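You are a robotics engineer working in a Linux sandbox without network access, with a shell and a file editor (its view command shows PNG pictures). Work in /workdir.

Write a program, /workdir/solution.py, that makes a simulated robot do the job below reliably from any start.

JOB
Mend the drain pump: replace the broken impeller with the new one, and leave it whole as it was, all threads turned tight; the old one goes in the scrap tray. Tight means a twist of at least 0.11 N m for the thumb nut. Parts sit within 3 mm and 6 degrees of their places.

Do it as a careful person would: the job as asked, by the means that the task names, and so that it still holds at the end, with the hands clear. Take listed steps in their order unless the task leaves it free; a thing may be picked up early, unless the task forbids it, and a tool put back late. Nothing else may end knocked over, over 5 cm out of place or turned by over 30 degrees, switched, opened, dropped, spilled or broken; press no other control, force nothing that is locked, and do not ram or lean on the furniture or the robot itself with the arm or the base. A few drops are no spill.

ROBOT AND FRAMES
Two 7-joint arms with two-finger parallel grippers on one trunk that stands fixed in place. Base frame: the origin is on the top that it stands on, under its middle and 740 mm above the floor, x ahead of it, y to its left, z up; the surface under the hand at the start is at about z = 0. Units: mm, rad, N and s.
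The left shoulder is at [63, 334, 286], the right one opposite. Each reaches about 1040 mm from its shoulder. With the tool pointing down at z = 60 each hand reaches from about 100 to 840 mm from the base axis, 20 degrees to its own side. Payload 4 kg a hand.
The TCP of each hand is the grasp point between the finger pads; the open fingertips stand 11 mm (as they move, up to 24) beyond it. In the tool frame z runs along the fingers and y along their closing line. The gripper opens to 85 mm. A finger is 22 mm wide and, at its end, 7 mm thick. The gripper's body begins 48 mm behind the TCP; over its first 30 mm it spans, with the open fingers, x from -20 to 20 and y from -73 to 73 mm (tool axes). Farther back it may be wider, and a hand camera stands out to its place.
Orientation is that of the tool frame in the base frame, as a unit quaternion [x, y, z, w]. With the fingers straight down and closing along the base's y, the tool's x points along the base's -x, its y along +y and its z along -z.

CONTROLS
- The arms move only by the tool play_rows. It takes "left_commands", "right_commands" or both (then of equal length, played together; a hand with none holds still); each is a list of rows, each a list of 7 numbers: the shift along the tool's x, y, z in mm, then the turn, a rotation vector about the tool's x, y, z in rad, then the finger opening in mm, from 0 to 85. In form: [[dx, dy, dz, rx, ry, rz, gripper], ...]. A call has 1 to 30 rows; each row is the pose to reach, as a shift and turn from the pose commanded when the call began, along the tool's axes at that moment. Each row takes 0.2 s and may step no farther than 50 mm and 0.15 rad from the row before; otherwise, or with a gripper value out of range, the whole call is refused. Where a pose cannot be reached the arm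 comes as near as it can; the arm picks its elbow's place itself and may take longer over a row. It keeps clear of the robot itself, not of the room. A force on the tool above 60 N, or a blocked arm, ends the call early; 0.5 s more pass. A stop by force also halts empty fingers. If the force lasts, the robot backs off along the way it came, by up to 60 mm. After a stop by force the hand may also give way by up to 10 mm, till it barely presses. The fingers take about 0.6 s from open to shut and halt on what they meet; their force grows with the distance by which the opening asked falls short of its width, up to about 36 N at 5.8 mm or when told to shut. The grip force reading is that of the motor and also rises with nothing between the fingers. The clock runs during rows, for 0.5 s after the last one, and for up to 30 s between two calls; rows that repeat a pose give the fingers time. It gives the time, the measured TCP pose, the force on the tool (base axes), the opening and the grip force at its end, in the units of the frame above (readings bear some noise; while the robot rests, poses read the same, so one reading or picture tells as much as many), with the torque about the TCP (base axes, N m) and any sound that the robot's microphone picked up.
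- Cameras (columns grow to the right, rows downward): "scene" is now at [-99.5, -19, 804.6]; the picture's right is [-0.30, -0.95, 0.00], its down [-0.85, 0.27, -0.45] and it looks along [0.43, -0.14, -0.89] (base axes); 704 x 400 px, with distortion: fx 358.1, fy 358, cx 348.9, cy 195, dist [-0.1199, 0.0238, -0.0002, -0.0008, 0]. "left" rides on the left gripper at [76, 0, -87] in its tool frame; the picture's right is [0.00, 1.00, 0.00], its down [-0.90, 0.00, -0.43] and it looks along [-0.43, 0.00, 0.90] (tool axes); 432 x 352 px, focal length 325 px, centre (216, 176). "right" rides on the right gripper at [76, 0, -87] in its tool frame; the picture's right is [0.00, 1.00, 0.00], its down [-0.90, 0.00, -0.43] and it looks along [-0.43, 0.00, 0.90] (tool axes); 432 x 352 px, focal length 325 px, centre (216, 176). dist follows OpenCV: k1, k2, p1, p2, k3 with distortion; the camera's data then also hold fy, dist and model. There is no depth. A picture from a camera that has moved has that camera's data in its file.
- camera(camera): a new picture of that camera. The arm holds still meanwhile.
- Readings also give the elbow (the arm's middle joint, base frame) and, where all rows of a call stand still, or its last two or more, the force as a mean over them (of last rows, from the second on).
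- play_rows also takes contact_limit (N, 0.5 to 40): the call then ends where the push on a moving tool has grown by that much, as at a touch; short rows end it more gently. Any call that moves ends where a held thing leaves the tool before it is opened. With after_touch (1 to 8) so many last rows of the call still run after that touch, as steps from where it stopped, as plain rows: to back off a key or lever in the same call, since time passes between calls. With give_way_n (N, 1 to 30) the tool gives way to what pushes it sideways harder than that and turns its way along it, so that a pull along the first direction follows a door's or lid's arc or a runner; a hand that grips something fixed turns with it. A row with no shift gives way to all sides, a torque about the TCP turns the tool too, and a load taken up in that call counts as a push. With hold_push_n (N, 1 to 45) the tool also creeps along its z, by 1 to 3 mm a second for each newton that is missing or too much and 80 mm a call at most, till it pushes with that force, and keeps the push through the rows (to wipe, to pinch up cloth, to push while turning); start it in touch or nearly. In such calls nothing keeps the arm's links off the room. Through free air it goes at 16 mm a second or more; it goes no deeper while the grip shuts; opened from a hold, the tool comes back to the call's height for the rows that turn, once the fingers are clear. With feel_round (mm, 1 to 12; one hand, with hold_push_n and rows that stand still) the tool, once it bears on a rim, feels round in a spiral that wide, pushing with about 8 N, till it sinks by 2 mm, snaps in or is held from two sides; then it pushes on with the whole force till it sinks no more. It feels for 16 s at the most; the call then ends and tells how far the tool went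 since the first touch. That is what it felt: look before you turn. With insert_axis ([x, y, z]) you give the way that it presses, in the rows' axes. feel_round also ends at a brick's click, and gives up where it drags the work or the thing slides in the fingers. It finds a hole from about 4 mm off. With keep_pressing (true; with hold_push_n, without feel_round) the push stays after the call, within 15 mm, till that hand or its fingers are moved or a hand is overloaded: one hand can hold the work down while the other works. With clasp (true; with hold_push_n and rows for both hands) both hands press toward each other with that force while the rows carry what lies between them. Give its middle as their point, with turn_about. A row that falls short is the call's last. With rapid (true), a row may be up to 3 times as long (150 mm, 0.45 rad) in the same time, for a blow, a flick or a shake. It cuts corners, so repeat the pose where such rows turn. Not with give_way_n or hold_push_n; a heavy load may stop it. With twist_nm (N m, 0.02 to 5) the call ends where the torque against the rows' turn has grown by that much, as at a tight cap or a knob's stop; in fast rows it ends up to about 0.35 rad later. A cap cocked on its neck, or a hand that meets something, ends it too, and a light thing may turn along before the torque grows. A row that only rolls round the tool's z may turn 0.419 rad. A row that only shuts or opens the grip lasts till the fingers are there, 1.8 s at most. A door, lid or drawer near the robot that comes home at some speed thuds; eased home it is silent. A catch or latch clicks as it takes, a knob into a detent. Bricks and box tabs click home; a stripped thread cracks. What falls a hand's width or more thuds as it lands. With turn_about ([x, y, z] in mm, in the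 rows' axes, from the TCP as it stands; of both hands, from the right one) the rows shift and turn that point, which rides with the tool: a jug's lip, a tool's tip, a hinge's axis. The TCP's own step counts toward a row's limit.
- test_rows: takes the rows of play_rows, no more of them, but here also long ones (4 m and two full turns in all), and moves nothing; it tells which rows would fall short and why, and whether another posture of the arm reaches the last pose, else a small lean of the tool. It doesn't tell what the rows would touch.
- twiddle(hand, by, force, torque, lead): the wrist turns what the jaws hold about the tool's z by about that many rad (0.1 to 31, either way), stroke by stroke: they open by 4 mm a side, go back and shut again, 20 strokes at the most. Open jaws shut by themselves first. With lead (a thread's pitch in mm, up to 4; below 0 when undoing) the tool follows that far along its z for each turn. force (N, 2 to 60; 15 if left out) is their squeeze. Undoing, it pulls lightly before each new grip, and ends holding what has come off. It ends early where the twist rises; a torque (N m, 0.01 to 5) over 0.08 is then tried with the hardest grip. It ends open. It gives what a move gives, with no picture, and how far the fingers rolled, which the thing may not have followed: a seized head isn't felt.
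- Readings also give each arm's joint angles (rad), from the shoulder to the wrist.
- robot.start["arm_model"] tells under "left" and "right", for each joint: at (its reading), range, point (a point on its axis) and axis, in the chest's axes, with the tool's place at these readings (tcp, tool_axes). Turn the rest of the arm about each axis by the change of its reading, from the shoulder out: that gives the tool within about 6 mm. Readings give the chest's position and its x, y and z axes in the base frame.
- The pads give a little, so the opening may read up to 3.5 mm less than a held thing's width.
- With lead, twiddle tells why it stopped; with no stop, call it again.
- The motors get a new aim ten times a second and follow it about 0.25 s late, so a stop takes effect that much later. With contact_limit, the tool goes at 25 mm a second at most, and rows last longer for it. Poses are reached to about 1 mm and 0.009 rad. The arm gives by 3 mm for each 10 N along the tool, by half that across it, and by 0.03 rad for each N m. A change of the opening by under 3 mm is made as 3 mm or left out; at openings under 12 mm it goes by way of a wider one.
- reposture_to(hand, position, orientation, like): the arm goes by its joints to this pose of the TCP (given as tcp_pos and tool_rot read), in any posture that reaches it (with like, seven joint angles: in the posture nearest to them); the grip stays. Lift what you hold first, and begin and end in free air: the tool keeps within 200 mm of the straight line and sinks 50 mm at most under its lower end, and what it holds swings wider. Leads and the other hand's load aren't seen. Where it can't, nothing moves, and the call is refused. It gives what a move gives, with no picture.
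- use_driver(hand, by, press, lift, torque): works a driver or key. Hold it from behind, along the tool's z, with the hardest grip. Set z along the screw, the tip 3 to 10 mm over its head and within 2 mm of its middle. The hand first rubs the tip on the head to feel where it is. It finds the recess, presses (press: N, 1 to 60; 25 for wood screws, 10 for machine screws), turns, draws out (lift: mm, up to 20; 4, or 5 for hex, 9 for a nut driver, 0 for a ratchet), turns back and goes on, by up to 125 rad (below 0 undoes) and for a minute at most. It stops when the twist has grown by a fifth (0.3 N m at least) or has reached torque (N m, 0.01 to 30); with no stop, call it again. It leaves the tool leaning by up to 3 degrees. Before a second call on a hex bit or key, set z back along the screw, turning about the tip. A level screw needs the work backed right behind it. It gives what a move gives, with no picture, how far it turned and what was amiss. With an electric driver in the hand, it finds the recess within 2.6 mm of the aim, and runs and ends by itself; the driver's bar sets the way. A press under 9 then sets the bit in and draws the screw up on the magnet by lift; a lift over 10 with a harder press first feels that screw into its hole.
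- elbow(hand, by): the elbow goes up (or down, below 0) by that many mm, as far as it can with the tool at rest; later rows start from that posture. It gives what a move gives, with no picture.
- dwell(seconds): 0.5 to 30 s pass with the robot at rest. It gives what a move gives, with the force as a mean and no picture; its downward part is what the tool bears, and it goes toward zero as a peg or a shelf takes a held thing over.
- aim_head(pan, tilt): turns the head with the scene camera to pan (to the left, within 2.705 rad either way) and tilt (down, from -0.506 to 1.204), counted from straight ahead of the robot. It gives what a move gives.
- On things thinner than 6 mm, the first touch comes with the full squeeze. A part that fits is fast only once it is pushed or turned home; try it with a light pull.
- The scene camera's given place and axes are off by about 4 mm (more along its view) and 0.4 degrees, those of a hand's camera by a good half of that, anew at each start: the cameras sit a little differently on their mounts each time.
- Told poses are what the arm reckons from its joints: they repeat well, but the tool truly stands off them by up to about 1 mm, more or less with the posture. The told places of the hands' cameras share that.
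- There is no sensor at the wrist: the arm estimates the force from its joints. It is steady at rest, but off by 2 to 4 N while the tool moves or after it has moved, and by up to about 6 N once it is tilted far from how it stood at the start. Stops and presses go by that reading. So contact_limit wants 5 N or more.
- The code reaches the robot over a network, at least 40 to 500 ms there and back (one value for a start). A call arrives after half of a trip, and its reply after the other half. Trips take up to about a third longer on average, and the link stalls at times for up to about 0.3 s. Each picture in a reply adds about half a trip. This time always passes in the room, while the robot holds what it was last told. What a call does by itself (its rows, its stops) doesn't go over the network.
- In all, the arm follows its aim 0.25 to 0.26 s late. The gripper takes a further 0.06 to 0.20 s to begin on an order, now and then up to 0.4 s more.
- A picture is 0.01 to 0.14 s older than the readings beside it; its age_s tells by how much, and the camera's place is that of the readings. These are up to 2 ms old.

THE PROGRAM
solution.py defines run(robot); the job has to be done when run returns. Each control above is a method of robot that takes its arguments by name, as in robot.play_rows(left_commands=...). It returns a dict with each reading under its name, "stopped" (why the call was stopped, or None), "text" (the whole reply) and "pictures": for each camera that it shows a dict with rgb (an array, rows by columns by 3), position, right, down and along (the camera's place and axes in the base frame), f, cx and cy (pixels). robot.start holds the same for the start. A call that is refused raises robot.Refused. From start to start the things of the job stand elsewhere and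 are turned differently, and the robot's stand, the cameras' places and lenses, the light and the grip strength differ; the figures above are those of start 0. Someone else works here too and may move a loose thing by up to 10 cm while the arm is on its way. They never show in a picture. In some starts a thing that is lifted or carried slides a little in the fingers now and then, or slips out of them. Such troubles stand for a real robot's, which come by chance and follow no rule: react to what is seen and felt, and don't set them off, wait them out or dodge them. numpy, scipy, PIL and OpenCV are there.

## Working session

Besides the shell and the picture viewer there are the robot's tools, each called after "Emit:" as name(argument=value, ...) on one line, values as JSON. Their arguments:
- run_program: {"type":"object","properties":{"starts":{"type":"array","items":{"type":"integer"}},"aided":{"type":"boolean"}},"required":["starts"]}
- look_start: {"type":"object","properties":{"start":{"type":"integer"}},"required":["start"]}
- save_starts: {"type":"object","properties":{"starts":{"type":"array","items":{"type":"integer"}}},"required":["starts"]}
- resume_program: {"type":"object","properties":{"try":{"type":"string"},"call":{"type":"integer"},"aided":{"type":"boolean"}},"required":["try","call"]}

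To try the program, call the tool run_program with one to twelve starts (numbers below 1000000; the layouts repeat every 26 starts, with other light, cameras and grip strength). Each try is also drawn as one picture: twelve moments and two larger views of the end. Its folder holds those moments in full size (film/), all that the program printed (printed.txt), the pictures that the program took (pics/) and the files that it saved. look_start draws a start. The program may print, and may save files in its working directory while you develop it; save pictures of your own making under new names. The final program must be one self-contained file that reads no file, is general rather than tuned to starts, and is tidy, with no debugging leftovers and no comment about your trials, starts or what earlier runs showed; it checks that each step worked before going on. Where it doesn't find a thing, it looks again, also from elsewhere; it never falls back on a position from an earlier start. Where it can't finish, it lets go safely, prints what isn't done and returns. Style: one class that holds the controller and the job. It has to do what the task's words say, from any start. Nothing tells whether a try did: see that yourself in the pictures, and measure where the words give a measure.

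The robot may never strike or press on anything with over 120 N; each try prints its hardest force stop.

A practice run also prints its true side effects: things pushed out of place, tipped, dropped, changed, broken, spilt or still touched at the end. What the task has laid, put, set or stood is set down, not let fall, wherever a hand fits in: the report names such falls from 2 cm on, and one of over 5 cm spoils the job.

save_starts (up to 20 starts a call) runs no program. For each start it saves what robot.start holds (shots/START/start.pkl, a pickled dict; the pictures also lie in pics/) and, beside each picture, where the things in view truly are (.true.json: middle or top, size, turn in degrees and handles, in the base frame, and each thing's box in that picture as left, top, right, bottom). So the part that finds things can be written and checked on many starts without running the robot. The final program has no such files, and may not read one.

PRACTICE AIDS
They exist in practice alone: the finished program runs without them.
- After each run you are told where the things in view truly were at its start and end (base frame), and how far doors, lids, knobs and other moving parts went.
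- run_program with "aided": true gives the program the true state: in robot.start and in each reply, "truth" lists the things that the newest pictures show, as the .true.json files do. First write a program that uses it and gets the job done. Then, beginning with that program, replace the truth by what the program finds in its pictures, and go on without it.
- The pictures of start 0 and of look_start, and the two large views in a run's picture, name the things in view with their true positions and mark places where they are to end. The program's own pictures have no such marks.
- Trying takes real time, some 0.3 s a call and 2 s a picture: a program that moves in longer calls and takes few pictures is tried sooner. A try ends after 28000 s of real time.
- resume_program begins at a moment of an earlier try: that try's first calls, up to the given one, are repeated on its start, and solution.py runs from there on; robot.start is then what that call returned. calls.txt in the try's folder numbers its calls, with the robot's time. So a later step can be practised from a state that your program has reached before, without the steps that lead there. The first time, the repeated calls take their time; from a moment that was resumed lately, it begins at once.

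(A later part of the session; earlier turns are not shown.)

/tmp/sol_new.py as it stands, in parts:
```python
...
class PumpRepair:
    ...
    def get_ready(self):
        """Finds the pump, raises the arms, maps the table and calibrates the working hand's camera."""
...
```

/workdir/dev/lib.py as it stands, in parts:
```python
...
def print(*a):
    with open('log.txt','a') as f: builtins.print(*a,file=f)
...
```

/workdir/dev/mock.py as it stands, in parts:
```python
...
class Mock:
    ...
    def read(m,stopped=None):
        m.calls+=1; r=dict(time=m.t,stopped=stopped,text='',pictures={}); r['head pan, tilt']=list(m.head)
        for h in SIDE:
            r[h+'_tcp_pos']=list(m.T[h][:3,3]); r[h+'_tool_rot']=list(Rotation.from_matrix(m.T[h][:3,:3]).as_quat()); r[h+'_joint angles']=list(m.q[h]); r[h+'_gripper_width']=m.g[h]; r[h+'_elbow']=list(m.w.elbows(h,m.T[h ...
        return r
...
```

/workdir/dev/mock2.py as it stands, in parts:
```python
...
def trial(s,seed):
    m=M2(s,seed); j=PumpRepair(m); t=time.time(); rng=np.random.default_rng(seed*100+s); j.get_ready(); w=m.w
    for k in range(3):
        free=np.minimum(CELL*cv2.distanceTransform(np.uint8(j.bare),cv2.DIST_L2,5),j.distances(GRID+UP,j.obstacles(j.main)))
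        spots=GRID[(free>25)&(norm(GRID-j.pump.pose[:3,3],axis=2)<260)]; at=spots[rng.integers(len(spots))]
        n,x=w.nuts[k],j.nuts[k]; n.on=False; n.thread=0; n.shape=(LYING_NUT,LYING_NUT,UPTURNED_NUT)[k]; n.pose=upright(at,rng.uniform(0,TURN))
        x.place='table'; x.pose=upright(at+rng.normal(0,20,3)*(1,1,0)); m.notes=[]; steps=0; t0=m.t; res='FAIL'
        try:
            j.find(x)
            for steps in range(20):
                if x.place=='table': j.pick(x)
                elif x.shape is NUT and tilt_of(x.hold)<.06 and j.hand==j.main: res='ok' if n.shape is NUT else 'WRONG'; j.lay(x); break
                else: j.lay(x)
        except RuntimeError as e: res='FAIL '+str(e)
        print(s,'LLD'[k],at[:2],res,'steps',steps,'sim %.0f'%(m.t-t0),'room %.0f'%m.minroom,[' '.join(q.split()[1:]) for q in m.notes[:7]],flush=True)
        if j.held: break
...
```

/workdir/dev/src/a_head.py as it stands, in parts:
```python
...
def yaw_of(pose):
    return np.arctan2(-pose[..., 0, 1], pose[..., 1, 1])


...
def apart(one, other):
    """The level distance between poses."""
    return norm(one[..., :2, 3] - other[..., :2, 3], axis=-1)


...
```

```bash
cd /workdir/dev; python - <<'E'
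s=open('mock2.py').read()
s=s.replace("j.get_ready(); w=m.w\n","""j.get_ready(); w=m.w
    if os.environ.get('V'):
        pp=lambda T:'None' if T is None else '(%.0f %.0f %.0f y%.0f lean%.0f)'%(*T[:3,3],np.degrees(yaw_of(T)),np.degrees(np.arcsin(T[2,0])))
        def wrap(name):
            f=getattr(j,name)
            def g(*a,**k):
                r=f(*a,**k); print('   ',name,j.hand,pp(r) if name=='go_over' else (r,pp(a[0])) if name=='travel' else (r,NM[id(a[1].shape)],pp(a[1].pose),'true',[(NM[id(n.shape)],pp(n.pose)) for n in w.nuts if a[1].pose is not None and apart(n.pose,a[1].pose)<20]) if name=='recognise' and a[1] is not j.pump else r if isinstance(r,bool) else ''); return r
            if name!='travel' or os.environ['V']=='2': setattr(j,name,g)
        for nm in 'go_over travel recognise reach_for take lay find'.split(): wrap(nm)
""")
open('mock2.py','w').write(s)
E
export OMP_NUM_THREADS=1 OPENBLAS_NUM_THREADS=1; (V=2 python mock2.py 6 > m6.txt &  V=2 python mock2.py 4 > m4.txt; wait); awk '/^6 L/{c++} c==1' m6.txt | head -42 | cut -c1-170; echo; awk '/^4 L/{c++} c==2' m4.txt | tail -45 | cut -c1-170
```

```text
6 L [207. -49.] ok steps 3 sim 42 room 25 ['->U [ 286. -161.] 21', '->U [ 300. -175.] 0']
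    travel left (np.True_, '(256 -70 200 y120 lean0)')
    go_over left (256 -70 200 y120 lean0)
    recognise left (np.True_, 'L', '(243 -100 0 y119 lean-0)', 'true', [('L', '(243 -100 0 y119 lean0)')])
    find left 
    travel left (np.True_, '(243 -100 83 y119 lean0)')
    go_over left (243 -100 28 y119 lean0)
    recognise left (np.True_, 'L', '(243 -100 0 y119 lean-0)', 'true', [('L', '(243 -100 0 y119 lean0)')])
    reach_for left True
    take left True
    travel left (np.True_, '(135 -25 83 y105 lean-0)')
    go_over left (135 -25 28 y105 lean-0)
    lay left 
    travel left (np.True_, '(146 -70 69 y104 lean-40)')
    go_over left (137 -36 27 y104 lean-40)
    recognise left (False, 'L', '(134 -25 0 y104 lean0)', 'true', [('L', '(134 -25 0 y104 lean0)')])
    travel left (np.True_, '(134 -25 200 y90 lean0)')
    go_over left (134 -25 200 y90 lean0)
    recognise left (np.True_, 'L', '(134 -25 0 y104 lean-0)', 'true', [('L', '(134 -25 0 y104 lean0)')])
    find left 
    reach_for left False
    travel left (np.True_, '(146 -70 69 y104 lean-40)')
    go_over left (137 -36 27 y104 lean-40)
    recognise left (False, 'L', '(134 -25 0 y104 lean-0)', 'true', [('L', '(134 -25 0 y104 lean0)')])
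    travel left (np.True_, '(134 -25 200 y90 lean0)')
    go_over left (134 -25 200 y90 lean0)
    recognise left (np.True_, 'L', '(134 -25 0 y104 lean-0)', 'true', [('L', '(134 -25 0 y104 lean0)')])
    find left 
    reach_for left False
    travel left (np.True_, '(146 -70 69 y104 lean-40)')
    go_over left (137 -36 27 y104 lean-40)
    recognise left (False, 'L', '(134 -25 0 y104 lean-0)', 'true', [('L', '(134 -25 0 y104 lean0)')])
    travel left (np.True_, '(134 -25 200 y90 lean0)')
    go_over left (134 -25 200 y90 lean0)
    recognise left (np.True_, 'L', '(134 -25 0 y103 lean-0)', 'true', [('L', '(134 -25 0 y104 lean0)')])
    find left 
    reach_for left False
    travel left (np.True_, '(145 -71 69 y103 lean-40)')
    go_over left (137 -36 27 y103 lean-40)
    recognise left (False, 'L', '(134 -25 0 y103 lean-0)', 'true', [('L', '(134 -25 0 y104 lean0)')])
    travel left (np.True_, '(134 -25 200 y90 lean0)')
    go_over left (134 -25 200 y90 lean0)

    take left True
    travel left (np.True_, '(-101 -136 76 y15 lean29)')
    go_over left (-126 -143 28 y15 lean29)
    lay left 
    travel left (np.True_, '(328 138 420 y144 lean0)')
    travel right (False, '(-181 -156 69 y15 lean-40)')
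    travel right (False, '(-135 -144 83 y15 lean0)')
    travel right (False, '(-135 -144 83 y-165 lean0)')
    travel right (False, '(-135 -144 83 y-75 lean0)')
    travel right (False, '(-145 -147 83 y15 lean-8)')
    travel right (False, '(-125 -142 83 y-165 lean-8)')
    travel right (False, '(-153 -149 81 y15 lean-15)')
    travel right (False, '(-162 -151 79 y15 lean-22)')
    travel right (False, '(-125 -142 83 y15 lean8)')
    travel right (False, '(-169 -153 76 y15 lean-29)')
    travel right (np.True_, '(130 -8 420 y-102 lean0)')
    travel left (np.True_, '(-101 -135 76 y15 lean29)')
    go_over left (-127 -142 28 y15 lean29)
    recognise left (np.True_, 'L', '(-135 -144 0 y15 lean0)', 'true', [('L', '(-135 -145 0 y15 lean0)')])
    reach_for left True
    take left True
    travel left (np.True_, '(-99 -145 76 y0 lean29)')
    go_over left (-126 -145 28 y0 lean29)
    lay left 
    travel left (np.True_, '(328 138 420 y144 lean0)')
    travel right (False, '(-182 -144 69 y0 lean-40)')
    travel right (False, '(-135 -144 83 y0 lean0)')
    travel right (False, '(-135 -144 83 y-90 lean0)')
    travel right (False, '(-135 -144 83 y90 lean0)')
    travel right (False, '(-135 -144 83 y-180 lean0)')
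    travel right (False, '(-145 -144 83 y0 lean-8)')
    travel right (False, '(-154 -144 81 y0 lean-15)')
    travel right (False, '(-162 -144 79 y0 lean-22)')
    travel right (False, '(-171 -144 76 y0 lean-29)')
    travel right (np.True_, '(130 -8 420 y-102 lean0)')
    travel left (np.True_, '(-100 -144 76 y-180 lean-29)')
    go_over left (-126 -144 28 y-180 lean-29)
    recognise left (np.True_, 'L', '(-136 -147 0 y0 lean0)', 'true', [('L', '(-135 -145 0 y0 lean0)')])
    reach_for left True
    take left True
    travel left (np.True_, '(290 -170 76 y45 lean-29)')
    go_over left (309 -151 28 y45 lean-29)
    lay left 
    travel left (False, '(328 138 420 y144 lean0)')
4 D [-21. 290.] FAIL the left arm cannot make way steps 8 sim 208 room 27 ['->L [-139. -146.] 111', '->L [-135. -145.] 90', '->L [-135. -145.] 90', '->L [ 314. -146.] 90'
```

```bash
cd /workdir; md5sum solution.py dev/solution_032.py; ls dev | head -100; wc -l dev/src/*.py solution.py
```

```text
6d16d457e159e1969c543cb60c9e0187  solution.py
6d16d457e159e1969c543cb60c9e0187  dev/solution_032.py
a.png
b.png
b239.png
b242.png
build.sh
col.py
dims.pkl
dims.py
drift.sh
e1.py
e10.py
e11.py
e12.py
e2.py
e3.py
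e4.py
e5.py
e6.py
e7.py
e8.py
e9.py
elb.py
geo.py
holds.py
kin.py
lay.py
lg.sh
lib.py
m0.png
m1.png
m2.png
m21.txt
m4.txt
m6.txt
mk.sh
mk1.txt
mk2.txt
mk3.txt
mock.py
mock0.png
mock1.png
mock10.png
mock11.png
mock12.png
mock13.png
mock14.png
mock17.png
mock18.png
mock19.png
mock2.png
mock2.py
mock20.png
mock21.png
mock22.png
mock23.png
mock24.png
mock25.png
mock3.png
mock4.png
mock5.png
mock6.png
mock7.png
mock8.png
mont.py
pic.py
rp.py
rv.py
solution_032.py
src
src_018
src_020
src_021
src_022
src_032
t1.py
t10.py
t11.py
t12.py
t13.py
t14.py
t15.py
t16.py
t17.py
t18.py
t19.py
t2.py
t20.py
t21.py
t22.py
t23.py
t24.py
t25.py
t26.py
t3.py
t4.py
t5.py
t6.py
t7.py
t8.py
t9.py
   187 dev/src/a_head.py
   368 dev/src/b_vision.py
   118 dev/src/c_arm.py
   166 dev/src/d_plan.py
    91 dev/src/e_find.py
   160 dev/src/f_handle.py
   176 dev/src/g_pump.py
    77 dev/src/h_job.py
  1299 solution.py
  2642 total
```

```bash
cd /workdir; cat dev/src/a_head.py dev/src/b_vision.py
```

```text
"""Mends the drain pump: takes it apart, swaps the impeller and puts it together again.

Poses are 4 x 4 matrices in the base frame (mm, rad). A part's own frame lies in the middle of its
underside, with z up; the pump's x points at the stud opposite the spout.
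"""
import re
from itertools import product
from types import SimpleNamespace as Record

import cv2
import numpy as np
from numpy.linalg import inv, norm
from scipy.spatial.transform import Rotation

_, ACROSS, UP = np.eye(3)
TURN = 2 * np.pi


def frame(at=(0, 0, 0), turn=(0, 0, 0)):
    """Poses from positions and rotation vectors, either of which may be a stack."""
    at, turn = np.broadcast_arrays(np.array(at, float), np.array(turn, float))
    pose = np.zeros(at.shape[:-1] + (4, 4))
    pose[..., :3, :3] = Rotation.from_rotvec(turn.reshape(-1, 3).copy()).as_matrix().reshape(at.shape + (3,))
    pose[..., :3, 3], pose[..., 3, 3] = at, 1
    return pose


def upright(at=(0, 0, 0), yaw=0.0):
    return frame(at, np.multiply.outer(yaw, UP))


def raised(pose, by):
    return frame(np.multiply.outer(by, UP)) @ pose


def pitched(angle):
    return frame(turn=np.multiply.outer(angle, ACROSS))


def drawn_back(tool, by):
    return tool @ frame(-by * UP)


def carry(pose, points):
    return points @ np.swapaxes(pose[..., :3, :3], -1, -2) + pose[..., None, :3, 3]


def rotvec(pose):
    return Rotation.from_matrix(pose[..., :3, :3].reshape(-1, 3, 3)).as_rotvec().reshape(pose.shape[:-2] + (3,))


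def yaw_of(pose):
    return np.arctan2(-pose[..., 0, 1], pose[..., 1, 1])


def tilt_of(pose):
    return np.arccos(np.clip(abs(pose[..., 2, 2]), 0, 1))


def apart(one, other):
    """The level distance between poses."""
    return norm(one[..., :2, 3] - other[..., :2, 3], axis=-1)


def circle(radius, z, at=(0, 0)):
    angles = np.linspace(0, TURN, 8 * int(2 + radius / 6), endpoint=False)
    return np.c_[at[0] + radius * np.cos(angles), at[1] + radius * np.sin(angles), np.full(len(angles), z)]


def drum(radius, low, high, at=(0, 0)):
    return np.r_[circle(radius, low, at), circle(radius, high, at)]


def lying(points, height):
    """Lays a figure's z axis along x, at a height."""
    return points[:, [2, 0, 1]] + height * UP


def bar(near, far, width, low, high, yaw=0.0):
    corners = [(x, y, z) for z in (low, high) for x in (near, far) for y in (-width / 2, width / 2)]
    return carry(upright(yaw=yaw), np.array(corners, float))


def block(low, high, radius=0.0, half=(0, 0), at=(0, 0)):
    """An upright obstacle: a rectangle widened by a radius, between two heights."""
    return frame((*at, (low + high) / 2)), np.array([*half, (high - low) / 2]), radius


def placed(pose, *blocks):
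    return [(pose @ centre, half, radius) for centre, half, radius in blocks]


def varied(record, **changes):
    return Record(**{**vars(record), **changes})


# The robot.
SHOULDER = {'left': np.array([60, 330, 285.7]), 'right': np.array([60, -330, 285.7])}
SIDE = {'left': 1, 'right': -1}
OTHER = {'left': 'right', 'right': 'left'}
UPPER_ARM, FOREARM, WRIST = 420.8, 314.3, 309.5
DOWN = np.diag([-1.0, 1.0, -1.0, 1.0])
CAMERA = frame((76, 0, -87), (0, -np.radians(25.5), 0)) @ upright(yaw=TURN / 4)
FINGERTIP = (20, 28, 40, 50, 54, 70, 85), (24.1, 23.9, 22.8, 21.1, 20.3, 16.5, 11)
TRUNK = [block(0, 150, 58), block(0, 850, 0, (95, 45), (-135, 0))]
TRUNK += [block(0, 350, 55, at=shoulder[:2]) for shoulder in SHOULDER.values()]
REACH = 246, 728
TWIST = np.radians([45, 315])
READY, RAISED = (0.04, 0, 1.46, 0, 1.64, 0), (-0.2, 0, 1.0, 0, 1.2, 0)
YAWS = np.radians(np.arange(0, 360, 15))
ROLLS = np.radians([-100, -50, 0, 50, 100])
LEANS = np.radians([0, 8, -8, 15, -15, 22, -22, 29, -29])
RIGHTING_LEAN = np.radians(-40)
OPEN, SHUT = 85, 0
STAND_OFF, HOVER = 55, 138
TIGHT = 0.17
PATIENCE = 900

# The things: convex solids and rings to find them by, blocks to keep clear of, and how to hold them.
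ARMS = np.radians([0, 115, -115])
STUDS = 50 * np.c_[np.cos(ARMS), np.sin(ARMS)]
PLATE_TOP, MOTOR_TOP, SHAFT_TOP, STUD_TOP = 10, 62, 79, 109
THREAD_START, PITCH = 102, 1.0
PLATE = bar(-59.5, 59.5, 148.6, PLATE_TOP, PLATE_TOP + 0.3)
LUGS = [placed(upright(yaw=yaw), block(0, 7, 9.5, (12, 0), (38, 0)))[0] for yaw in ARMS]
VANES = [bar(7, 20.1, 1.9, 3, 13, (k + 0.5) * TURN / 6) for k in range(6)]
TRAY_RIM = np.concatenate([circle(9, 26, (x, y)) for x in (-31, 31) for y in (-41, 41)])
PUMP = Record(
    solids=[PLATE, drum(60.6, 54.4, MOTOR_TOP), drum(2.6, MOTOR_TOP, SHAFT_TOP)]
    + [drum(2.8, MOTOR_TOP, 89, at) for at in STUDS]
    + [np.r_[drum(3, 96, 107, at), circle(2, STUD_TOP, at)] for at in STUDS],
    rings=[circle(22.7, 62.9), circle(26.7, 62.9), circle(2.35, SHAFT_TOP)] + [circle(2, STUD_TOP, at) for at in STUDS],
    blocks=[block(0, PLATE_TOP, 2, (60, 75)), block(0, MOTOR_TOP, 61), block(0, 96, 27), block(0, 127, 17),
            block(0, 87, 10, (13, 0), (-38, 0))] + [block(0, 113, 11, at=at) for at in STUDS]
    + [placed(upright(yaw=yaw), block(0, 96, 8, (12, 0), (38, 0)))[0] for yaw in ARMS],
    core=58, face=62, radius=75, period=TURN)
CHAMBER = Record(
    solids=[drum(26.8, 0, 28), lying(drum(9.9, -60, -25), 14)]
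    + [drum(9.3, 0, 6.4, at) for at in STUDS] + [bar(22, 48, 14.5, 0, 6.4, yaw) for yaw in ARMS],
    rings=[circle(26.8, 28), circle(11.8, 28)] + [circle(3.3, 6.4, at) for at in STUDS],
    blocks=[block(0, 28, 27), block(0, 25, 11, (13, 0), (-38, 0)), *LUGS],
    core=26, face=22, radius=61, period=TURN,
    entry=STUD_TOP, width=54, opening=68, tips=19, grips=np.radians([20, -20, 45, -45, 135, -135, 160, -160]),
    righted=None)
COVER = Record(
    solids=[drum(27, 0, 6), np.r_[drum(14.2, 6, 36), circle(15.8, 32.3)]]
    + [drum(9.3, 0, 6, at) for at in STUDS] + [bar(22, 48, 14.9, 0, 6, yaw) for yaw in ARMS],
    rings=[circle(14.1, 36), circle(11.3, 36)] + [circle(3.25, 6, at) for at in STUDS],
    blocks=[block(0, 7, 27), block(0, 36, 16), *LUGS],
    core=26, face=10, radius=60, period=TURN,
    entry=STUD_TOP, width=30, opening=46, tips=16.5, grips=YAWS[abs(np.sin(2 * YAWS)) > 0.8], righted=None)
IMPELLER = Record(
    solids=[drum(20.2, 0, 3), drum(6.9, 3, 21)] + VANES,
    rings=[circle(6.9, 21), circle(3.1, 21)] + [vane[4:] for vane in VANES],
    blocks=[block(0, 21, 22)],
    core=19, face=7, radius=21, period=TURN / 6,
    entry=SHAFT_TOP, width=40, opening=54, tips=0.7, grips=YAWS[::4], righted=None)
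NUT = Record(
    solids=[drum(10.3, 5, 16)], rings=[circle(3.2, 16)], blocks=[block(0, 16, 12)],
    core=10, face=13, radius=11, period=0,
    entry=STUD_TOP, width=21, opening=31, tips=4.2, grips=YAWS, righted=None, middle=10.5)
LYING_NUT = varied(
    NUT, solids=[lying(drum(10.3, -5.5, 5.5), 10.3), lying(drum(7, 5.5, 10.5), 10.3)],
    rings=[lying(circle(radius, end), 10.3) for radius, end in ((3.2, -5.5), (10, -5.5), (3.2, 10.5), (7, 10.5))],
    blocks=[block(0, 21, 13)], period=TURN, width=19, grips=YAWS[::6], righted=NUT)
UPTURNED_NUT = varied(
    NUT, solids=[drum(10.3, 0, 11), drum(7, 11, 16)], rings=[circle(7, 16), circle(3.2, 16)],
    face=8, tips=1, middle=5.5, righted=LYING_NUT)
TRAY = Record(
    solids=[np.r_[TRAY_RIM, TRAY_RIM * (0.95, 0.95, 0)]], rings=[TRAY_RIM],
    blocks=[block(0, 27, 2, (0, 48), (x, 0)) for x in (-38, 38)]
    + [block(0, 27, 2, (38, 0), (0, y)) for y in (-48, 48)],
    core=42, face=13, radius=64, period=TURN / 2, floor=4)
LEAFLET = Record(slope=np.radians(30), length=305, width=420, foot=193)

# How far a fit may move a pose: along x, y, z, and about them.
STANDING = np.array([4, 4, 0.01, 1e-4, 1e-4, 0.1])
HELD = np.array([4, 4, 0.05, 1e-3, 1e-3, 0.1])
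FREE = np.array([4, 4, 4, 0.1, 0.1, 0.1])
GOOD_FIT = 0.36

# The top-down map of the table.
CELL = 3
GRID = np.stack(np.meshgrid(np.arange(-600, 1000, CELL), np.arange(-1000, 1000, CELL), [0], indexing='ij'),
                -1)[:, :, 0].astype(float)


class PumpRepair:
    """The controller of the two arms and the job that they do."""

    def __init__(self, robot):
        def thing(name, shape, colour, seat=None, place='pump'):
            shapes = [NUT, LYING_NUT, UPTURNED_NUT] if shape is NUT else [shape]
            return Record(name=name, shape=shape, shapes=shapes, colour=colour, seat=seat, place=place, rise=0,
                          pose=None, hold=None, taker=None)

        self.robot = robot
        self.reading = robot.start
        self.hand = self.main = self.held = self.home = None
        self.grip, self.trail = OPEN, []
        self.bias = {hand: np.zeros(3) for hand in SIDE}
        self.lens = {}
        self.pump = thing('pump', PUMP, 'dark', place='table')
        self.tray = thing('scrap tray', TRAY, 'red', place='table')
        self.old = thing('broken impeller', IMPELLER, 'brown', upright((0, 0, 64)))
        self.new = thing('new impeller', IMPELLER, 'pale', upright((0, 0, 64)), 'table')
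        self.chamber = thing('pump chamber', CHAMBER, 'grey', upright((0, 0, 62)))
        self.cover = thing('inlet cover', COVER, 'pale', upright((0, 0, 90)))
        self.nuts = [thing(f'thumb nut {k + 1}', NUT, 'blue', upright((*at, 96))) for k, at in enumerate(STUDS)]
        self.things = [self.pump, self.tray, self.old, self.new, self.chamber, self.cover, *self.nuts]
        self.fixtures = list(TRUNK)
        self.bare = np.zeros(GRID.shape[:2], bool)
        self.table = np.ones(GRID.shape[:2], bool)

    # ------------------------------------------------------------------ pictures

    def look(self, camera=None):
        camera = camera or self.hand
        view = self.develop(self.robot.camera(camera=camera)['pictures'][camera], camera)
        if camera in SIDE:
            self.bias[camera] = view.tool[:3, 3] - self.reading[camera + '_tcp_pos']
        return view

    def develop(self, picture, camera):
        """Turns a picture into a pinhole view with its edge directions and colour classes."""
        rgb = picture['rgb'].astype(np.float32)
        centre = np.array([picture['cx'], picture['cy']]) - 0.5
        if 'dist' in picture:
            matrix = np.array([[picture['f'], 0, centre[0]], [0, picture['fy'], centre[1]], [0, 0, 1]])
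            pinhole = np.array([[picture['f'], 0, centre[0]], [0, picture['f'], centre[1]], [0, 0, 1]])
            rgb = cv2.undistort(rgb, matrix, np.array(picture['dist'], float), None, pinhole)
        told = np.eye(4)
        told[:3] = np.c_[picture['right'], picture['down'], picture['along'], picture['position']]
        image = cv2.GaussianBlur(rgb, (0, 0), 0.7)
        slope = (cv2.Sobel(image, -1, 1, 0) + 1j * cv2.Sobel(image, -1, 0, 1)) / 8
        edges = (slope ** 2).sum(2) / ((abs(slope) ** 2).sum(2) + 16)
        edges = cv2.GaussianBlur(edges.real, (0, 0), 0.9) + 1j * cv2.GaussianBlur(edges.imag, (0, 0), 0.9)
        red, light, blue = np.log(image + 6).transpose(2, 0, 1)
        red, blue = red - light, blue - light
        green = (red + blue < -0.14) & (red < 0.12) & (blue < -0.08)
        light = light - np.median(light[green] if green.any() else light)
        plain = ~green & (red < 0.2) & (blue - red < 0.15)
        colours = dict(green=green, blue=blue - red > 0.2, red=(red > 0.45) & (blue > -0.45),
                       brown=(red > 0.2) & (red < 0.45) & (blue < -0.28), pale=plain & (light > -0.4),
                       grey=plain & (light > -1.1), dark=plain & (light < -0.35))
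        view = Record(image=image, edges=edges, colours=colours, focal=picture['f'], centre=centre, fingers=[],
                      camera=told @ self.lens.get(camera, np.eye(4)),
                      doubt=np.array([0, 0, 0 if camera in self.lens else 4, 0, 0, 0]))
        if camera in SIDE:
            view.tool = told @ inv(CAMERA)
            view.fingers = [carry(view.tool, solid) for solid in self.fingers(self.reading[camera + '_gripper_width'])]
        return view

    @staticmethod
    def fingers(width):
        """Convex solids that cover the fingers and their links, in the tool frame."""
        tip, inner = np.interp(width, *FINGERTIP), width / 2
        pad = (inner - 1, tip + 1), (inner + 8, tip + 1), (inner - 1, tip - 45), (inner + 24, tip - 45)
        link = (inner + 3, tip - 40), (inner + 24, tip - 40), (inner + 3, -62), (75, -62), (62, tip - 55)
        return [np.array([(x, side * y, z) for x in (-half, half) for y, z in section])
                for side in (1, -1) for half, section in ((12, pad), (20, link))]

    @staticmethod
    def project(view, points, camera=None):
        camera = view.camera if camera is None else camera
        local = (points - camera[:3, 3]) @ camera[:3, :3]
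        return view.focal * local[..., :2] / np.maximum(local[..., 2:], 5) + view.centre

    @staticmethod
    def sample(image, pixels, outside=0):
        column, row = np.moveaxis(np.round(pixels).astype(int), -1, 0)
        inside = (column > 1) & (row > 1) & (column < image.shape[1] - 2) & (row < image.shape[0] - 2)
        return np.where(inside, image[row * inside, column * inside], outside)

    # ------------------------------------------------------------------ fitting outlines

    def pose_of(self, part):
        if part.place == 'pump':
            return None if self.pump.pose is None else self.pump.pose @ raised(part.seat, part.rise)
        return self.tool() @ part.hold if part.place == 'hand' else part.pose

    def body(self, part, what):
        """A thing's solids or rings in its own frame; the pump's include those of the parts on it."""
        own = list(getattr(part.shape, what))
        if part is self.pump:
            own += [carry(raised(other.seat, other.rise), piece) for other in self.things if other.place == 'pump'
                    for piece in getattr(other.shape, what)]
        return own

    @staticmethod
    def level(view, part, pose, piece):
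        """The height by which a piece hides others: that of its top, or on a lying nut of its nearer end."""
        if part.shape is LYING_NUT:
            return pose[2, 3] + LYING_NUT.middle + (piece[:, 0] * np.sign((inv(pose) @ view.camera)[0, 3])).max()
        return carry(pose, piece)[:, 2].max()

    def heights(self, view, part, pose):
        """For each pixel, the top of the highest known solid in it."""
        shown = [(part, pose, self.body(part, 'solids'))]
        for other in self.things:
            counted = other is part or (other.place == 'pump' and part is self.pump)
            if not counted and other is not self.tray and self.pose_of(other) is not None:
                shown.append((other, self.pose_of(other), other.shape.solids))
        layers = sorted(((self.level(view, thing, at, solid), carry(at, solid))
                         for thing, at, solids in shown for solid in solids), key=lambda layer: layer[0])
        heights = np.full(view.image.shape[:2], -50, np.float32)
        for top, solid in layers + [(999, finger) for finger in view.fingers]:
            hull = cv2.convexHull(np.round(16 * self.project(view, solid).clip(-4000, 4000)).astype(np.int32))
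            cv2.fillConvexPoly(heights, hull, float(top), shift=4)
< truncated lines 310-315 >
...np.zeros((0, 3))], [np.zeros((0, 2))]
        for what, step_down in (('solids', 0.3), ('rings', -0.3)):
            for piece in self.body(part, what):
                unround = np.ptp(norm(piece[:, :2], axis=1)) + norm(piece[:, :2].mean(0))
                if only_round and (len(piece) <= 8 or unround > 2):
                    continue
                top, pixels = self.level(view, part, pose, piece), self.project(view, carry(pose, piece))
                first = cv2.convexHull(pixels.astype(np.float32), returnPoints=False)[:, 0]
                second = np.roll(first, -1)
                sides = pixels[second] - pixels[first]
                lengths = norm(sides, axis=1) + 1e-9
                ends = np.cumsum(lengths)
                along = np.linspace(0, ends[-1], int(np.clip(ends[-1] / 2.5, 10, 400)), endpoint=False)
                side = np.searchsorted(ends, along, 'right')
                back = ((ends[side] - along) / lengths[side])[:, None]
                spots = pixels[second[side]] - back * sides[side]
                outward = sides[side][:, ::-1] * (1, -1) / lengths[side, None]
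                seen = ((self.sample(heights, spots - 2.5 * outward, 999) < top + 0.3)
                        & (self.sample(heights, spots + 2.5 * outward, 999) < top - step_down))
                points.append((back * piece[first[side]] + (1 - back) * piece[second[side]])[seen])
                normals.append(outward[seen])
        return np.concatenate(points), np.concatenate(normals)

    def slide(self, view, part, pose, reach, only_round=False):
        """The level shift of the pose that lays the outline best along the picture's edges, and its score."""
        points, normals = self.outline(view, part, pose, only_round)
        step = 2 * norm(pose[:3, 3] + part.shape.face * UP - view.camera[:3, 3]) / view.focal
        steps = step * np.arange(-np.ceil(reach / step), np.ceil(reach / step) + 1)
        shifts = np.stack(np.meshgrid(steps, steps, [0]), -1).reshape(-1, 3)
        edges = self.sample(view.edges, self.project(view, carry(pose, points) + shifts[:, None]))
        scores = (edges @ (normals @ (1, -1j)) ** 2).real / (len(points) + 15)
        return frame(shifts[scores.argmax()]) @ pose, scores.max()

    def edge_marks(self, view, part, pose, reach):
        """The outline's points, and where along its normals the picture's edges really lie."""
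        points, normals = self.outline(view, part, pose)
        if not len(points):
            return points, normals, np.zeros(0), np.zeros(0)
        pixels = self.project(view, carry(pose, points))
        steps = np.arange(-reach - 1, reach + 1.01, 0.5)
        probes = (pixels[:, None] + steps[:, None] * normals[:, None]).astype(np.float32)
        profile = cv2.remap(view.image, probes, None, cv2.INTER_LINEAR, borderMode=cv2.BORDER_REPLICATE)
        slope = norm(profile[:, 2:] - profile[:, :-2], axis=2)
        before, here, after = slope[:, :-2], slope[:, 1:-1], slope[:, 2:]
        merit = here * (here >= before) * (here >= after) * np.exp(-(steps[2:-2] / reach) ** 2)
        best = np.arange(len(points)), merit.argmax(1)
        bend = np.minimum(before[best] - 2 * here[best] + after[best], -1e-3)
        offsets = steps[2:-2][best[1]] + np.clip(0.25 * (before[best] - after[best]) / bend, -0.5, 0.5)
        return points, normals, (pixels * normals).sum(1) + offsets, np.minimum(here[best] / 20, 1) * merit.any(1)

    def fit(self, views, part, guess, spread, starts=None):
        """Refines a pose on the edges of one or more views; gives it and the correction of their camera."""
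        scale, change = np.r_[spread, views[0].doubt], np.zeros(12)

        def moved(change):
            shift, turn, lens_shift, lens_turn = (change * scale).reshape(4, 3)
            return frame(guess[:3, 3] + shift, turn) @ frame(-guess[:3, 3]) @ guess, frame(lens_shift, lens_turn)

        def misfit(change):
            pose, lens = moved(change)
            return np.concatenate([
                weights * ((self.project(view, carry(pose, points), view.camera @ lens) * normals).sum(1) - targets)
                for view, (points, normals, targets, weights) in zip(views, marks)])

        for reach in (4, 3, 2, 1.5, 1.5):
            pose, lens = moved(change)
            marks = [self.edge_marks(varied(view, camera=view.camera @ lens), part, start, reach)
                     for view, start in zip(views, starts or [pose] * len(views))]
            errors = misfit(change)
            slopes = np.stack([misfit(change + nudge) - errors for nudge in 1e-3 * np.eye(12)], 1) / 1e-3
            step = np.zeros(12)
            for softness in (20 if starts else 2, 1, 0.5, 0.3, 0.3):
                trust = slopes.T / (1 + ((errors + slopes @ step) / (softness * reach)) ** 2)
                step = -np.linalg.solve(trust @ slopes + 4 * np.eye(12), trust @ errors + 4 * change)
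            change, starts = change + step, None
        return moved(change)

    def match(self, view, part, guess, reach=5, spin=False, spread=STANDING):
        """The pose near the guess (with spin, at any yaw) that fits the picture best, and how well it does."""
        pose, score = self.slide(view, part, guess, reach, only_round=spin)
        if spin:
            pose, reach = (pose, 1) if score else (guess, reach)
            count = int(part.shape.period * part.shape.radius / 2.6) + 1
            yaws = (np.arange(count) - count // 2) * part.shape.period / count
            pose = max((self.slide(view, part, pose @ upright(yaw=yaw), reach) for yaw in yaws),
                       key=lambda found: found[1])[0]
        pose, lens = self.fit([view], part, pose, spread)
        return pose, self.slide(varied(view, camera=view.camera @ lens), part, pose, 0)[1]

    # ------------------------------------------------------------------ finding things

    def from_above(self, view, colour, height):
        """A colour class of the view, laid out on the map as if it lay at that height."""
        return self.sample(view.colours[colour], self.project(view, GRID + np.multiply.outer(height, UP)))

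    def floors(self, part, points):
        """How high a thing would stand at these places: a nut may have fallen on the pump's motor or plate."""
        if part.shapes[0] is not NUT:
            return np.zeros(points.shape[:-1])
        x, y, _ = np.moveaxis(abs(carry(inv(self.pump.pose), points)), -1, 0)
        return np.select([np.hypot(x, y) < 63, (x < 65) & (y < 80)], [MOTOR_TOP, PLATE_TOP])

    def grounded(self, part, pose):
        return raised(pose, self.floors(part, pose[None, :3, 3])[0] - pose[2, 3])

    def hints(self, views, part):
        """Places with a patch of the thing's colour and size, those amid bare table first."""
        def mean(mask, inner, outer):
            steps = CELL * np.arange(-(outer // CELL), outer // CELL + 1)
            radii = np.hypot(steps, steps[:, None])
            ring = np.float32((radii >= inner) & (radii <= outer))
            return cv2.filter2D(np.float32(mask), -1, ring / ring.sum())

        shape, faces, response = part.shape, self.floors(part, GRID) + part.shape.face, 0
        for view in views:
            inside = mean(self.from_above(view, part.colour, faces), 0, shape.core)
            around = mean(self.from_above(view, 'green', faces), shape.radius + 6, shape.radius + 21)
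            response = np.maximum(response, inside * (around + 0.5 * (part.colour in ('red', 'blue'))) * self.table)
        found = []
        while response.max() > 0.2 and len(found) < 9:
            at = GRID[np.unravel_index(response.argmax(), response.shape)]
            response[norm(GRID - at, axis=2) < shape.radius + 15] = 0
            found.append(self.grounded(part, upright(at)))
        return [hint for hint in found if not self.taken(part, hint)]

    def taken(self, part, pose):
        """Whether a place is that of a fixture, of the pump or of another thing that looks the same."""
        rivals = [other for other in self.things if other is not part and other.place == 'table'
                  and (other.colour == part.colour or other is self.pump and part.shapes[0] is not NUT)]
        return self.distances(pose[:3, 3] + UP, self.fixtures) < 0 or any(
            other.pose is not None and apart(pose, other.pose) < other.shape.core + 5 for other in rivals)

    def sighting(self, view, part, shape, guess, reach, spin):
        """How well a thing fits near a pose when it lies in a given way, or 0; with that pose and shape."""
        known, part.shape = part.shape, shape
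        pose, score = self.match(view, part, guess, reach, spin)
        good = score > GOOD_FIT + 0.1 * (pose[2, 3] > PLATE_TOP / 2) and self.coloured(view, part, pose)
        part.shape = known
        return score * good, pose, shape

    def recognise(self, view, part):
        """Finds a thing that stands free, where it was last seen or else anywhere in the view, and how it lies."""
        found = [(0, part.pose, part.shape)]
        if part.pose is not None:
            spin = part.shape is not PUMP and part.shape is not LYING_NUT
            found += [self.sighting(view, part, shape, self.grounded(part, part.pose), 8, spin) for shape in part.shapes]
        if max(sighting[0] for sighting in found) < GOOD_FIT + 0.12:
            found += [self.sighting(view, part, shape, hint, 6 + shape.core / 2, True)
                      for hint, shape in product(self.hints([view], part), part.shapes)]
        score, part.pose, part.shape = max(found, key=lambda sighting: sighting[0])
        return score > 0

    def coloured(self, view, part, pose):
        """Whether the thing's colour shows where its face would be, and nothing known hides it there."""
        face = self.project(view, carry(pose, circle(0.7 * part.shape.core, part.shape.face)))
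        top = carry(pose, np.concatenate(self.body(part, 'solids')))[:, 2].max()
        return self.sample(view.colours[part.colour] & (self.heights(view, part, pose) < top + 1), face).mean() > 0.2

    def lies_in_tray(self, view, part):
        if part is not self.old or self.tray.pose is None:
            return False
        inside = self.distances(GRID + UP, placed(self.tray.pose, block(0, 2, 4, (30, 40)))) < 0
        return (inside & self.from_above(view, part.colour, TRAY.face)).sum() * CELL ** 2 > 300

    def check_hold(self, view):
        """Measures how the held part lies in the fingers; it may have slid down or tipped since it was taken."""
        part = self.held
        pads = view.tool @ frame(15 * UP)
        gripped = inv(self.pose_of(part)) @ pads
        fits = [self.match(view, part, self.pose_of(part), 2, spread=HELD)]
        for drop, tip in product((0, 3, 6), (0, 0.2, -0.2, 0.4, -0.4)):
            pose, score = self.match(view, part, raised(pads @ pitched(tip) @ inv(gripped), -drop), 6, spread=FREE)
            fits.append((pose, score - 0.07 - 0.02 * apart(pose @ gripped, pads)))
        pose, score = max(fits, key=lambda found: found[1])
        if score > GOOD_FIT - 0.1:
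            part.hold = inv(view.tool) @ pose

    def rise_of(self, view, part):
        """How far a part stands above its seat in the pump, or None if it is not there."""
        seat = self.pump.pose @ part.seat
        pose = max((raised(seat, rise) for rise in range(-2, 50)), key=lambda pose: self.slide(view, part, pose, 0)[1])
        pose, score = self.match(view, part, pose, 0, spread=FREE * (0.01, 0.01, 1, 1, 1, 1))
        if score > GOOD_FIT - 0.1 and self.coloured(view, part, pose):
            return pose[2, 3] - seat[2, 3] + 10 * tilt_of(pose)
        return None

    def looks_bare(self, view, pose):
        """Whether the table looks bare where the held part is to stand; notes where it does not."""
        under = self.distances(GRID + UP, placed(self.standing(pose), *self.held.shape.blocks)) < 7
        hidden = cv2.dilate(self.heights(view, self.held, self.pose_of(self.held)), np.ones((13, 13))) > 0
        covered = under & self.sample(~view.colours['green'] & ~hidden, self.project(view, GRID), False)
        if covered.sum() * CELL ** 2 < 120:
            return True
        self.bare &= ~covered
        return False

    def map_table(self, views):
        """Marks where the table lies, and where it was seen to be bare."""
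        for view in views:
            self.bare |= self.from_above(view, 'green', 0).astype(bool)
        bare = cv2.morphologyEx(self.bare.astype(np.uint8), cv2.MORPH_CLOSE, np.ones((3, 3)))
        wide = cv2.morphologyEx(bare, cv2.MORPH_OPEN, np.ones((17, 17)))
        if not wide.any():
            raise RuntimeError('the table is not to be seen')
        self.table = cv2.fillConvexPoly(np.zeros_like(wide), cv2.convexHull(cv2.findNonZero(wide)), 1) > 0
        self.bare = (bare > 0) & self.table

    def map_walls(self):
        """Walls stand along the table's back and may stand beyond its ends; the elbows keep farther from them."""
        top = carry(inv(self.pump.pose), GRID[self.table])
        (_, right, _), (back, left, _) = top.min(0), top.max(0)
        for at in (back + 1000, 0), (0, left + 1250), (0, right - 1250):
            self.fixtures += placed(self.pump.pose, block(0, 1500, 0, (1000, 1000), at),
                                    block(560, 1500, 90, (1000, 1000), at))

    def map_leaflet(self, views):
        """Fits the leaning board: pale just inside its border and not just outside."""
        def border(margin):
            across, upward = LEAFLET.width / 2 + margin, np.linspace(0, LEAFLET.length, 12)
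            flat = [(0, side * across, up) for side in (-1, 1) for up in upward[1:-1]]
            flat += [(0, y, up) for y in np.linspace(-190, 190, 14) for up in (-margin, LEAFLET.length + margin)]
            return carry(pitched(LEAFLET.slope), np.array(flat))

        def best(around, reach, step, yaws, margin):
            steps = np.arange(-reach, reach + 1, step)
            shifts = np.stack(np.meshgrid(steps, steps, [0]), -1).reshape(-1, 3)
            poses = np.concatenate([around @ upright(shifts, yaw) for yaw in yaws])
            fits = 0
            for view in views:
                inner, outer = (self.sample(view.colours['pale'], self.project(view, carry(poses, border(side))), edge)
                                for side, edge in ((-margin, False), (margin, True)))
                fits = fits | inner & ~outer
            return poses[fits.sum(1).argmax()], fits.mean(1).max()

        pose, _ = best(self.pump.pose @ frame((240, 0, 0)), 240, 12, np.radians(np.arange(-40, 41, 4)), 10)
        pose, score = best(pose, 15, 3, np.radians(np.arange(-4, 5)), 5)
        if score > 0.3:
            half = LEAFLET.foot / 2, LEAFLET.width / 2
            self.fixtures += placed(pose @ pitched(LEAFLET.slope), block(0, LEAFLET.length + 12, 12, (0, half[1])))
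            self.fixtures += placed(pose, block(0, 10, 5, half, (half[0], 0)))
```

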